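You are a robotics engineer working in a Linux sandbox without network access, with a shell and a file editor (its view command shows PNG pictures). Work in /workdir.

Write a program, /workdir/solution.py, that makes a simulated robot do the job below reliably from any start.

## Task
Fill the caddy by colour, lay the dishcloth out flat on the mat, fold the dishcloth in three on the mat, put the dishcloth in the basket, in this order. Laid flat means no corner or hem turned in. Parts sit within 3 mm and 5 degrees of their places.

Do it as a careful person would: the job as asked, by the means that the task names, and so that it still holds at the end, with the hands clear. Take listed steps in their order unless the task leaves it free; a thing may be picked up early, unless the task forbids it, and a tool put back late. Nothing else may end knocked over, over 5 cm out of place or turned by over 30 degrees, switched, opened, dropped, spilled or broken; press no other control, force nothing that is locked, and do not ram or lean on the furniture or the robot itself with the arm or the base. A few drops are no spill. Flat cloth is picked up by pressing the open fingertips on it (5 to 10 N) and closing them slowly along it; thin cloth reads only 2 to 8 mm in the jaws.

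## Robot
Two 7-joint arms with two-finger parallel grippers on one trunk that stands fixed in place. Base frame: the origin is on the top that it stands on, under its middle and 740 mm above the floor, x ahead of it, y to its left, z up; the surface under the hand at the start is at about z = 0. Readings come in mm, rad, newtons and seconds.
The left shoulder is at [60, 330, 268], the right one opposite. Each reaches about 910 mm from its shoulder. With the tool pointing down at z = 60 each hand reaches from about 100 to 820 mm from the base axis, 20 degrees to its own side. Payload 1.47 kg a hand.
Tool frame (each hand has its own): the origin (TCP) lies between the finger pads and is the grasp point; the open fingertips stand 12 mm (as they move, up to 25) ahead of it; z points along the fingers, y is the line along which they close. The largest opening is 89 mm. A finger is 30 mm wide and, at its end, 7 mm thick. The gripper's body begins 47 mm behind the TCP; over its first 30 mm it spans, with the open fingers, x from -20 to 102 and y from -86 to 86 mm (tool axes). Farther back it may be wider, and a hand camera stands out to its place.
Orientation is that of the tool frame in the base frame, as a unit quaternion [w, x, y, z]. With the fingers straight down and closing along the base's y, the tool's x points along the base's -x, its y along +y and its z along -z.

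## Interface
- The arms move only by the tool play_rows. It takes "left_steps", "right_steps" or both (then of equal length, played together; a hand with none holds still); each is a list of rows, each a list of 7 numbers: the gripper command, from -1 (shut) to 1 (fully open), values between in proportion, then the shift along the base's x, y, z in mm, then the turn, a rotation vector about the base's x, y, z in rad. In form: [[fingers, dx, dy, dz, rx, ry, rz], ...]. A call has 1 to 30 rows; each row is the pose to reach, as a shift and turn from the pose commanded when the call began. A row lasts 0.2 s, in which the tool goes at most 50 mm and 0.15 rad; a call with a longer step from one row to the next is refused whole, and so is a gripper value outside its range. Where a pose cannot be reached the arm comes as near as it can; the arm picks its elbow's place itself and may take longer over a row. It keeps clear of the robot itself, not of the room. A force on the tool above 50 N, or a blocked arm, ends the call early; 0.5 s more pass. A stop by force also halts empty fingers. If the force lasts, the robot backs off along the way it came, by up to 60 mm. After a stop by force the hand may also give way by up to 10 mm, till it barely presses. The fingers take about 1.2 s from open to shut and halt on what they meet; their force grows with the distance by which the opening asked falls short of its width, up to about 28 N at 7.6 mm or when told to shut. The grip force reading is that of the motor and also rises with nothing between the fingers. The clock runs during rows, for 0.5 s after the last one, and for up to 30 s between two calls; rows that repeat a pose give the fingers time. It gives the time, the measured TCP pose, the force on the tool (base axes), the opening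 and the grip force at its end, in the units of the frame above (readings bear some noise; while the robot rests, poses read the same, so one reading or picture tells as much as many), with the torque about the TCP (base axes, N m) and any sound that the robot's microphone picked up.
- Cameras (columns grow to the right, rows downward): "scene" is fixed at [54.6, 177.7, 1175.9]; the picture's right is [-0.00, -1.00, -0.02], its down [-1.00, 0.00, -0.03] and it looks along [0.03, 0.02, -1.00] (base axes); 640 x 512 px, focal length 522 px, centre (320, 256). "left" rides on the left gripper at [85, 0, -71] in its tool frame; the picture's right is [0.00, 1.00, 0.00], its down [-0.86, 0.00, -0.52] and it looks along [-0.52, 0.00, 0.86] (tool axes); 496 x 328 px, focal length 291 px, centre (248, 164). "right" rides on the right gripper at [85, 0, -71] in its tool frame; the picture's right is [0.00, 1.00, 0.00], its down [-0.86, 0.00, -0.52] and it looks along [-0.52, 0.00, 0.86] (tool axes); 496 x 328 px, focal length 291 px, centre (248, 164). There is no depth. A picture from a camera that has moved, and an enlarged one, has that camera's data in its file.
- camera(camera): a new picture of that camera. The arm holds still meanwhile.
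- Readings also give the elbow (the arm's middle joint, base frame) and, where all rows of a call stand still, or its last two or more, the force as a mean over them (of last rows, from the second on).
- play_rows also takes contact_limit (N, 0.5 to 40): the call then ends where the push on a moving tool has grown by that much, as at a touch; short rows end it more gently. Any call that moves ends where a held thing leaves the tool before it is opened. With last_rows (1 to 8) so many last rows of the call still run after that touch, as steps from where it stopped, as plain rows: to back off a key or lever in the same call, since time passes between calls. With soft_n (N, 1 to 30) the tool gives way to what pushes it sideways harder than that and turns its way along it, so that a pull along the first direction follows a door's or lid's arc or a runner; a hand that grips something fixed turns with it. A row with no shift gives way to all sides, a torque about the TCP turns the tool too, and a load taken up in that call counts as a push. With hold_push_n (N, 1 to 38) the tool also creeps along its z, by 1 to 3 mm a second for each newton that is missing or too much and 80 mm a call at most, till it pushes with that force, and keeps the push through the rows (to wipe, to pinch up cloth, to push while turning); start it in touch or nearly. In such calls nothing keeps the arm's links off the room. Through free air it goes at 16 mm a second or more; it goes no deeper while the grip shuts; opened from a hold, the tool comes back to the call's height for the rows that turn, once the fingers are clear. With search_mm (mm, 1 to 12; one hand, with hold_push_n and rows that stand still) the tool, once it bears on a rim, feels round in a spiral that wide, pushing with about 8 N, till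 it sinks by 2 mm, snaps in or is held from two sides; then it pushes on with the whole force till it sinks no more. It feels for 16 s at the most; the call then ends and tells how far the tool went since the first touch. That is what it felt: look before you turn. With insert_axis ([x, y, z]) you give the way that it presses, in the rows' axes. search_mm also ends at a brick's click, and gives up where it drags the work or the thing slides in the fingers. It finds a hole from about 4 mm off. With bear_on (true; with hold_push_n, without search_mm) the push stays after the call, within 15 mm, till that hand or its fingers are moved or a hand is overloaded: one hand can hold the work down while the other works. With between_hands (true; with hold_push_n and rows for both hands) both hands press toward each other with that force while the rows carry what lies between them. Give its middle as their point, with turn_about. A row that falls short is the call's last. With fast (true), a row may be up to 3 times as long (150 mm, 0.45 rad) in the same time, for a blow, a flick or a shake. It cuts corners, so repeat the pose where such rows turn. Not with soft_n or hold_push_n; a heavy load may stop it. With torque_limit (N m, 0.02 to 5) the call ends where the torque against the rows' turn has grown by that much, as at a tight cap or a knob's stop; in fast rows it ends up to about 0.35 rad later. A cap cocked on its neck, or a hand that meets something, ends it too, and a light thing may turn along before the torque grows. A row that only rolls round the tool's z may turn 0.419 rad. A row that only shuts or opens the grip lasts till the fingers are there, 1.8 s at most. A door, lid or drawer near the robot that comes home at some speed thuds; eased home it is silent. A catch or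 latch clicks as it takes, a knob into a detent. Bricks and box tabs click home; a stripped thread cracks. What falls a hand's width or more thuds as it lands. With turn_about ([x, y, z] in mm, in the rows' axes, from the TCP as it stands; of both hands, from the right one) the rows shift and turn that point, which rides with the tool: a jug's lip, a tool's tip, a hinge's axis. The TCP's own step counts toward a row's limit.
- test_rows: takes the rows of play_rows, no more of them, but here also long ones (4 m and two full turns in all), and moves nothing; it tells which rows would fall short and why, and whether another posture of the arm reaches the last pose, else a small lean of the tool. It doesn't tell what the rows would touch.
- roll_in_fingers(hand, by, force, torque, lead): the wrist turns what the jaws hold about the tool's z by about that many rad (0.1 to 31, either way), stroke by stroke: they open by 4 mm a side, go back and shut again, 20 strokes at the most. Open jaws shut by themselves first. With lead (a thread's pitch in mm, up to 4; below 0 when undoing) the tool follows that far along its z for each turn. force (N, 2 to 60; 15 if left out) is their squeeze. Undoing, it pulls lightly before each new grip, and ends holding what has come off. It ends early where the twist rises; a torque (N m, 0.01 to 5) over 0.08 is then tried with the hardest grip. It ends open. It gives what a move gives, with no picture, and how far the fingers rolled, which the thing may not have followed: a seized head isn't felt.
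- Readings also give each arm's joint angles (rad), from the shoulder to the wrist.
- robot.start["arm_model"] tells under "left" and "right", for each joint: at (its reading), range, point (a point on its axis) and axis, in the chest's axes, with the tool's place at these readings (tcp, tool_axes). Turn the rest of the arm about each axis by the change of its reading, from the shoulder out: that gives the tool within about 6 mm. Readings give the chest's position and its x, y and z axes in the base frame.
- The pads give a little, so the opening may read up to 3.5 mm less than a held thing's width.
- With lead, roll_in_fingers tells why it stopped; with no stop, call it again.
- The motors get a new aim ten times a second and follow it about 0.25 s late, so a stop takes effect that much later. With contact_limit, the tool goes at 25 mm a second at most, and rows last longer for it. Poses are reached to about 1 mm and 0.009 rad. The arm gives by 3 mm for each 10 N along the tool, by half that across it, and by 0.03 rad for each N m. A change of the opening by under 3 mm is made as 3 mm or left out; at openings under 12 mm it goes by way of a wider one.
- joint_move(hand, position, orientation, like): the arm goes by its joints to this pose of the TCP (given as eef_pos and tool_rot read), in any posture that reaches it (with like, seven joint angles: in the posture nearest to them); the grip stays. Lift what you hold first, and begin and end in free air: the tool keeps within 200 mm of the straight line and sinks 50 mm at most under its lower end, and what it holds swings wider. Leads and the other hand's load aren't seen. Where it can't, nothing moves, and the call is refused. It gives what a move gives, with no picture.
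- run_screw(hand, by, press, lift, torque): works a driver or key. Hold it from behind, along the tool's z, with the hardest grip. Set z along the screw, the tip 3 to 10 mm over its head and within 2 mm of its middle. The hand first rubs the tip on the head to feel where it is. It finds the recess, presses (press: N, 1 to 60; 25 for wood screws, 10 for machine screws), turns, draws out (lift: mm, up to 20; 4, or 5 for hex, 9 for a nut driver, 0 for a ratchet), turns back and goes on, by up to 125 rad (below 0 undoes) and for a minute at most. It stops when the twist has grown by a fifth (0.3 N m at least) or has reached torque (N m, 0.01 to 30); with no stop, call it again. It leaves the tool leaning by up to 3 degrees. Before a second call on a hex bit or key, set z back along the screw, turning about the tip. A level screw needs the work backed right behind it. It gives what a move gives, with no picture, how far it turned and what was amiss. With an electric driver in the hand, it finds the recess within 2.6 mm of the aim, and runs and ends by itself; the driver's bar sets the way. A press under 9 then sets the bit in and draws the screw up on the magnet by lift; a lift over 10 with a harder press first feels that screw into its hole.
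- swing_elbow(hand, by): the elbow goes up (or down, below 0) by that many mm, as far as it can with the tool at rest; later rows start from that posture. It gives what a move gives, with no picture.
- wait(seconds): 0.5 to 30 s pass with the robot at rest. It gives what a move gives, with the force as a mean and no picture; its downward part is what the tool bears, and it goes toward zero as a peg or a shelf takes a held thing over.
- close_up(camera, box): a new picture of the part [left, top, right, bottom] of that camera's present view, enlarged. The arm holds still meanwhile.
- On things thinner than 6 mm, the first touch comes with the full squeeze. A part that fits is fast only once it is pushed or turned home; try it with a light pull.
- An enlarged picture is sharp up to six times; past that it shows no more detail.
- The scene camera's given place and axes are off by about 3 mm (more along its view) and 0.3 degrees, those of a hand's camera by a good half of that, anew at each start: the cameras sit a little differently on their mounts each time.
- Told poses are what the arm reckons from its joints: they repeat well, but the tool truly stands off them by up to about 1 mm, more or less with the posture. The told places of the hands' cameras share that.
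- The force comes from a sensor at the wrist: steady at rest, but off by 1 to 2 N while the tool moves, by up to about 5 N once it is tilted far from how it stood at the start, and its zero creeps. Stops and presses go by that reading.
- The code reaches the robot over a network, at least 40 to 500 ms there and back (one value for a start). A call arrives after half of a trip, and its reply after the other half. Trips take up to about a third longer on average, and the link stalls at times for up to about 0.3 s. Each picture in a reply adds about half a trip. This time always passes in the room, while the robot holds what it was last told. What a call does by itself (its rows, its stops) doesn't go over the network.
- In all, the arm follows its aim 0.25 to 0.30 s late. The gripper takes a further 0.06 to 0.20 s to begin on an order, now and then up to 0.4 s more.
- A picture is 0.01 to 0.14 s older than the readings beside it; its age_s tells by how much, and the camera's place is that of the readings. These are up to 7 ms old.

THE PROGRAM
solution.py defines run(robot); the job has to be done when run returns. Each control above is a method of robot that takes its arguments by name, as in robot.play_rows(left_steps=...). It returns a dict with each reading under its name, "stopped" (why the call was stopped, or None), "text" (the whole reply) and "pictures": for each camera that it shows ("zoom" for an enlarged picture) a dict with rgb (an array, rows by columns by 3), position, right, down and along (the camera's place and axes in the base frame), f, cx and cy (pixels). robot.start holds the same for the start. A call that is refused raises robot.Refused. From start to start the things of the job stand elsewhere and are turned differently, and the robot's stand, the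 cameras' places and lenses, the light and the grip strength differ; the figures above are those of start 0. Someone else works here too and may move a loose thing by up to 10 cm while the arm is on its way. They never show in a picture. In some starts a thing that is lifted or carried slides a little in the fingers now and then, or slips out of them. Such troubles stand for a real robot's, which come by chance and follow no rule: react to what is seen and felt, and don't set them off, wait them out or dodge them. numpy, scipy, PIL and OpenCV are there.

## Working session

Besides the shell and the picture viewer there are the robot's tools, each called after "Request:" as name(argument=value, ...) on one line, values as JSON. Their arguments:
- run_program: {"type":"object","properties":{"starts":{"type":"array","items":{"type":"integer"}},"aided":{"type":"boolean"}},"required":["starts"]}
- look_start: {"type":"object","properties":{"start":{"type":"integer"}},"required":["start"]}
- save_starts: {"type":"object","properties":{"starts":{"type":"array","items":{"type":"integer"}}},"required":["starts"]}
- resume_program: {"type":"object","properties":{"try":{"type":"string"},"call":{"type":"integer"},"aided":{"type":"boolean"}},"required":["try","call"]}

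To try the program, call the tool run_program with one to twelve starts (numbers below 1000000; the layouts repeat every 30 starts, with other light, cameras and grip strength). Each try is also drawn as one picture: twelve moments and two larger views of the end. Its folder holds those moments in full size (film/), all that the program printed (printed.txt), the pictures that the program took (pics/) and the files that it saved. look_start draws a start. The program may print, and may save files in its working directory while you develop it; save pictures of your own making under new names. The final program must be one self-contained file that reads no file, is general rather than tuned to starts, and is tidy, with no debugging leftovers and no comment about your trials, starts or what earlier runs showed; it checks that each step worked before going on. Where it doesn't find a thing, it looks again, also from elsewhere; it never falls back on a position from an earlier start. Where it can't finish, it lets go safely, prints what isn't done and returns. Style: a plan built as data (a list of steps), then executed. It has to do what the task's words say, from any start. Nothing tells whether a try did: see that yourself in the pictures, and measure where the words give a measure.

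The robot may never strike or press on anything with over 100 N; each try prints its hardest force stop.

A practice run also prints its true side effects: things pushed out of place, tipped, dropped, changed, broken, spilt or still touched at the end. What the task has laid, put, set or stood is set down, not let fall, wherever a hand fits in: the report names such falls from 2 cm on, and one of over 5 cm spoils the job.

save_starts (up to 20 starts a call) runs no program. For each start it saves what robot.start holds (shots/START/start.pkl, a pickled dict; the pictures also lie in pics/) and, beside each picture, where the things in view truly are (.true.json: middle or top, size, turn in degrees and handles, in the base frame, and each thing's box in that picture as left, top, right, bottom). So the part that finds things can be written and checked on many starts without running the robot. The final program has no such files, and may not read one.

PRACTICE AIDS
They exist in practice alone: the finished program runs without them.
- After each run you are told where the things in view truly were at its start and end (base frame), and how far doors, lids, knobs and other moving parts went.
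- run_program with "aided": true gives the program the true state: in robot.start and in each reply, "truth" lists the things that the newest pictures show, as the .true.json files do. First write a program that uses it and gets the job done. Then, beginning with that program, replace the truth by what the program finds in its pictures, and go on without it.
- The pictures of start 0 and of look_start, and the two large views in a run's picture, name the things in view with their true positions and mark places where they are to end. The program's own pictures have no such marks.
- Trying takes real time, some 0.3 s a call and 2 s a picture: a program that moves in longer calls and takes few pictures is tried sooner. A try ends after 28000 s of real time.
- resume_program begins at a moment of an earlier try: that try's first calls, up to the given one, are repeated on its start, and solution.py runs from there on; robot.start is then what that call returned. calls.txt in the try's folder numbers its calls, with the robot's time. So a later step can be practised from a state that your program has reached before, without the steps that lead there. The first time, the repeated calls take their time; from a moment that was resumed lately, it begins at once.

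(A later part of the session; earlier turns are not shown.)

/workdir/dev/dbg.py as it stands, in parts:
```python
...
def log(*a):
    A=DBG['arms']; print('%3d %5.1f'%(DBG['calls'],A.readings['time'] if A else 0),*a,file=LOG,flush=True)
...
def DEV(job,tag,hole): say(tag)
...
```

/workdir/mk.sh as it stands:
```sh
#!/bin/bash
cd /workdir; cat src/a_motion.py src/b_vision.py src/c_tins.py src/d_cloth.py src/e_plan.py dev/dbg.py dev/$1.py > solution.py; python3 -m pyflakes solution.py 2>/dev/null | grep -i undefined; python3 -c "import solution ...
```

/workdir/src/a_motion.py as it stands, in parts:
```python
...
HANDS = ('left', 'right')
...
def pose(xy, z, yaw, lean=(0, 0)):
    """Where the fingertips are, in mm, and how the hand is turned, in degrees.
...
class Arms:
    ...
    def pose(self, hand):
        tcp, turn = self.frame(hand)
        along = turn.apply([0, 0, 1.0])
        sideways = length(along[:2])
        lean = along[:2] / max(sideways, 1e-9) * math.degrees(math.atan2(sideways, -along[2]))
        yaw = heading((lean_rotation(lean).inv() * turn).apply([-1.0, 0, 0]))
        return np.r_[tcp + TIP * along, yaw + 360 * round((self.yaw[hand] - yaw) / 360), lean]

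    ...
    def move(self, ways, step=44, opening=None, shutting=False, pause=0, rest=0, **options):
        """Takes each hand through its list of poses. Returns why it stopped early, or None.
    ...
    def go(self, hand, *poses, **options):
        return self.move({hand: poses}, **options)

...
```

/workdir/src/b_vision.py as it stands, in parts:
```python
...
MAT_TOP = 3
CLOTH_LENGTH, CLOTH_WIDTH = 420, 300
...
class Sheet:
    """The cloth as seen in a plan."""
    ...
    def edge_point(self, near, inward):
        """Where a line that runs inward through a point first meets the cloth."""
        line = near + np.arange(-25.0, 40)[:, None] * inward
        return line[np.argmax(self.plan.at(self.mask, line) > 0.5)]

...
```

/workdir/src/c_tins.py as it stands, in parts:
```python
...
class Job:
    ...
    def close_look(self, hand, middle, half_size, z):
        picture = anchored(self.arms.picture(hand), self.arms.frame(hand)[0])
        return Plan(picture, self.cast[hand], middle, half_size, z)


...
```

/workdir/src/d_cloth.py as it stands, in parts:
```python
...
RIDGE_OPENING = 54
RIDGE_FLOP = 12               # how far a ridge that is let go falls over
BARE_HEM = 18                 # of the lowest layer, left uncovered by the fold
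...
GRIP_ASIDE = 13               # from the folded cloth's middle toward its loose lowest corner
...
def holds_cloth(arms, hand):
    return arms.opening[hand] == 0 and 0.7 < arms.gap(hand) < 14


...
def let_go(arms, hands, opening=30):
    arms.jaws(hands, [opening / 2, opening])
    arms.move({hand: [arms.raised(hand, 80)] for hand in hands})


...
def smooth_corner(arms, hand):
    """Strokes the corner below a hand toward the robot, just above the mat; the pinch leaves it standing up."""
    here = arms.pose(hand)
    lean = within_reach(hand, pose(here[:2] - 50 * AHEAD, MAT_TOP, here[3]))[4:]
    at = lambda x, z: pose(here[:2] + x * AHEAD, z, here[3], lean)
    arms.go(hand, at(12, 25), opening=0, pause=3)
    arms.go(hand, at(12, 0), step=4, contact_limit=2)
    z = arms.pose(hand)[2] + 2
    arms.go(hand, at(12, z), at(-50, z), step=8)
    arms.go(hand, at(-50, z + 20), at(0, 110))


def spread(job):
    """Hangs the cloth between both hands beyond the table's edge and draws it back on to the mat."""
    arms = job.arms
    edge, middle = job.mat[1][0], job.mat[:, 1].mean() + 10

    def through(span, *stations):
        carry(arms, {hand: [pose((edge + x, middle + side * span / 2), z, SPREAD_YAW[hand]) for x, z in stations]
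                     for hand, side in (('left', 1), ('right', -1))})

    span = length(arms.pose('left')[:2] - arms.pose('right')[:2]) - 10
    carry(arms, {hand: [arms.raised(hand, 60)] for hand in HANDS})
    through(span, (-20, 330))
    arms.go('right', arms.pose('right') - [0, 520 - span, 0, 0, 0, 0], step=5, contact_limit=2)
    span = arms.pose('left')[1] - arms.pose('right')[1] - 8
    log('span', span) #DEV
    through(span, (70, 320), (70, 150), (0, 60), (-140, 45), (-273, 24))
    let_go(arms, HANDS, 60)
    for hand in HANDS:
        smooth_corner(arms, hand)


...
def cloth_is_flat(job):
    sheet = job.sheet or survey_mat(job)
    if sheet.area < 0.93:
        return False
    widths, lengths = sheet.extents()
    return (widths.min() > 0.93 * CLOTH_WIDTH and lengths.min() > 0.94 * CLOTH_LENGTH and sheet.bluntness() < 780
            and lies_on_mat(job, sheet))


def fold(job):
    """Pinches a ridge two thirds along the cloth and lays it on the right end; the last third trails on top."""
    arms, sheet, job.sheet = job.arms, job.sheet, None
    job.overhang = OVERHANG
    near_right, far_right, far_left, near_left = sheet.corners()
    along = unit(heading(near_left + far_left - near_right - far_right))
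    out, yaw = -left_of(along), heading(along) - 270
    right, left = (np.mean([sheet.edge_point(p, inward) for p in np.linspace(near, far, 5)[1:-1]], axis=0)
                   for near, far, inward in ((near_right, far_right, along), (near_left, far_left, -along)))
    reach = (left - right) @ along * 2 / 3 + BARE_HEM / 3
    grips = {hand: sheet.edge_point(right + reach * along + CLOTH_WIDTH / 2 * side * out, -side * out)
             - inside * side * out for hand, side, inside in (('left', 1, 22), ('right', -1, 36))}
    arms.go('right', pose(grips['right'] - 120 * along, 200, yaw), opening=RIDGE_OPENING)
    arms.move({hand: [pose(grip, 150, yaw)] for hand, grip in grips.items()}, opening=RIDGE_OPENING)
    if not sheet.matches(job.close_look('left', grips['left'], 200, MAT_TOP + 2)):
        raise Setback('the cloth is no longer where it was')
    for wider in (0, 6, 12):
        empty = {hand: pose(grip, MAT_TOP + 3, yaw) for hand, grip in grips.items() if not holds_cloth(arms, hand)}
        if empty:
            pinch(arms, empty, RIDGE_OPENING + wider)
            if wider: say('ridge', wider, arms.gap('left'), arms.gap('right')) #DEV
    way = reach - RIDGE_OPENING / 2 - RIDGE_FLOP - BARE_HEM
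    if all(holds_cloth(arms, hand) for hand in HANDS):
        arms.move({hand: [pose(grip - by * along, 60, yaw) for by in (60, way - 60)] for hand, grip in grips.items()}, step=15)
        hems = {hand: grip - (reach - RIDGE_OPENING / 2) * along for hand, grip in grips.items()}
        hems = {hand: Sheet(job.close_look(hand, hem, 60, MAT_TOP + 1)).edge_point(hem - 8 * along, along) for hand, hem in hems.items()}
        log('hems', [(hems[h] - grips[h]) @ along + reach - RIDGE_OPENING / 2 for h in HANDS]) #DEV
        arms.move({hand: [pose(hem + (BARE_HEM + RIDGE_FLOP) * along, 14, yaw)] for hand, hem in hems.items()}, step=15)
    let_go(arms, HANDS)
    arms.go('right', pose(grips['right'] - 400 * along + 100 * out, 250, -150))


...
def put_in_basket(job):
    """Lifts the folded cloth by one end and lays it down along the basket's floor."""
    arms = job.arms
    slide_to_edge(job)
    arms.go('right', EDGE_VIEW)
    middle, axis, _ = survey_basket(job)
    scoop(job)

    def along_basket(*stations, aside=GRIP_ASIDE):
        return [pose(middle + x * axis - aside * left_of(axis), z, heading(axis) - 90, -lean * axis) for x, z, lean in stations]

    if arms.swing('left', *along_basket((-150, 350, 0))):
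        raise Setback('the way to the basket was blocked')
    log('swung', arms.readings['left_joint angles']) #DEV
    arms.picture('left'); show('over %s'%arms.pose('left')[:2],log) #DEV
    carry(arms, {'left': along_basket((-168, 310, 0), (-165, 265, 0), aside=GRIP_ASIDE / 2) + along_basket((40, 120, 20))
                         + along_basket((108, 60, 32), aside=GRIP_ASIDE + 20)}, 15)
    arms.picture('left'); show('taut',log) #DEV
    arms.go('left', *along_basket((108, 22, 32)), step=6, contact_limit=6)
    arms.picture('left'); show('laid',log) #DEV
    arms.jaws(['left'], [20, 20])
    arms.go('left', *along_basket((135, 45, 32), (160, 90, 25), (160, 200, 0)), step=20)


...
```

```bash
cd /workdir; cp -r src dev/src_051; python3 - <<'E'
import re
s=open('src/d_cloth.py').read()
old=s[s.index("    right, left = (np.mean([sheet.edge_point(p, inward)"):s.index("    arms.go('right', pose(grips['right'] - 120 * along")]
new='''    hems, grips = {}, {}
    for hand, right, left, inward, inside in (('left', far_right, far_left, -out, 22), ('right', near_right, near_left, out, 36)):
        hems[hand] = sheet.edge_point(right + inside * inward, along)
        ridge = (hems[hand] + 2 * sheet.edge_point(left + inside * inward, -along) + BARE_HEM * along) / 3
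        grips[hand] = sheet.edge_point(ridge - inside * inward, inward) + inside * inward
'''
s=s.replace(old,new)
old=s[s.index("    way = reach - RIDGE_OPENING / 2"):s.index("    let_go(arms, HANDS)\n    arms.go('right', pose(grips['right'] - 400")]
new='''    if all(holds_cloth(arms, hand) for hand in HANDS):
        line_up = lambda hand, by: grips[hand] + ((hems[hand] - grips[hand]) @ along + by) * along
        arms.move({hand: [pose(grips[hand] - 60 * along, 60, yaw), pose(line_up(hand, 118), 60, yaw)] for hand in HANDS}, step=15)
        for hand in HANDS:
            sheet = Sheet(job.close_look(hand, hems[hand], 90, MAT_TOP + 1))
            log('hem', hand, (sheet.edge_point(line_up(hand, 19), along) - hems[hand]) @ along) #DEV
            hems[hand] = sheet.edge_point(line_up(hand, 19), along)
        arms.move({hand: [pose(line_up(hand, BARE_HEM + RIDGE_FLOP), 14, yaw)] for hand in HANDS}, step=15)
'''
s=s.replace(old,new)
s=s.replace("RIDGE_FLOP = 12 ","RIDGE_FLOP = 16 ")
s=s.replace("z = arms.pose(hand)[2] + 2\n","z = arms.pose(hand)[2] + 4.5\n")
s=s.replace("""    for hand in HANDS:
        smooth_corner(arms, hand)
""","""    if abs(span + 35 - CLOTH_LENGTH) < 25:
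        for hand in HANDS:
            smooth_corner(arms, hand)
""")
s=s.replace("def along_basket(*stations, aside=GRIP_ASIDE):","def along_basket(*stations, aside=5):")
s=s.replace("aside=GRIP_ASIDE / 2)","aside=0)").replace("aside=GRIP_ASIDE + 20)","aside=27)")
open('src/d_cloth.py','w').write(s)
E
sed -n '/^def fold/,/^def is_third/p' src/d_cloth.py
```

```text
def fold(job):
    """Pinches a ridge two thirds along the cloth and lays it on the right end; the last third trails on top."""
    arms, sheet, job.sheet = job.arms, job.sheet, None
    job.overhang = OVERHANG
    near_right, far_right, far_left, near_left = sheet.corners()
    along = unit(heading(near_left + far_left - near_right - far_right))
    out, yaw = -left_of(along), heading(along) - 270
    hems, grips = {}, {}
    for hand, right, left, inward, inside in (('left', far_right, far_left, -out, 22), ('right', near_right, near_left, out, 36)):
        hems[hand] = sheet.edge_point(right + inside * inward, along)
        ridge = (hems[hand] + 2 * sheet.edge_point(left + inside * inward, -along) + BARE_HEM * along) / 3
        grips[hand] = sheet.edge_point(ridge - inside * inward, inward) + inside * inward
    arms.go('right', pose(grips['right'] - 120 * along, 200, yaw), opening=RIDGE_OPENING)
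    arms.move({hand: [pose(grip, 150, yaw)] for hand, grip in grips.items()}, opening=RIDGE_OPENING)
    if not sheet.matches(job.close_look('left', grips['left'], 200, MAT_TOP + 2)):
        raise Setback('the cloth is no longer where it was')
    for wider in (0, 6, 12):
        empty = {hand: pose(grip, MAT_TOP + 3, yaw) for hand, grip in grips.items() if not holds_cloth(arms, hand)}
        if empty:
            pinch(arms, empty, RIDGE_OPENING + wider)
            if wider: say('ridge', wider, arms.gap('left'), arms.gap('right')) #DEV
    if all(holds_cloth(arms, hand) for hand in HANDS):
        line_up = lambda hand, by: grips[hand] + ((hems[hand] - grips[hand]) @ along + by) * along
        arms.move({hand: [pose(grips[hand] - 60 * along, 60, yaw), pose(line_up(hand, 118), 60, yaw)] for hand in HANDS}, step=15)
        for hand in HANDS:
            sheet = Sheet(job.close_look(hand, hems[hand], 90, MAT_TOP + 1))
            log('hem', hand, (sheet.edge_point(line_up(hand, 19), along) - hems[hand]) @ along) #DEV
            hems[hand] = sheet.edge_point(line_up(hand, 19), along)
        arms.move({hand: [pose(line_up(hand, BARE_HEM + RIDGE_FLOP), 14, yaw)] for hand in HANDS}, step=15)
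    let_go(arms, HANDS)
    arms.go('right', pose(grips['right'] - 400 * along + 100 * out, 250, -150))


def is_third(sheet, tolerance):
```

```bash
cd /workdir; sed -i 's/if sheet.area < 0.93:/if sheet.area < 0.95:/' src/d_cloth.py; ./mk.sh x8
```

```text
(no output)
```

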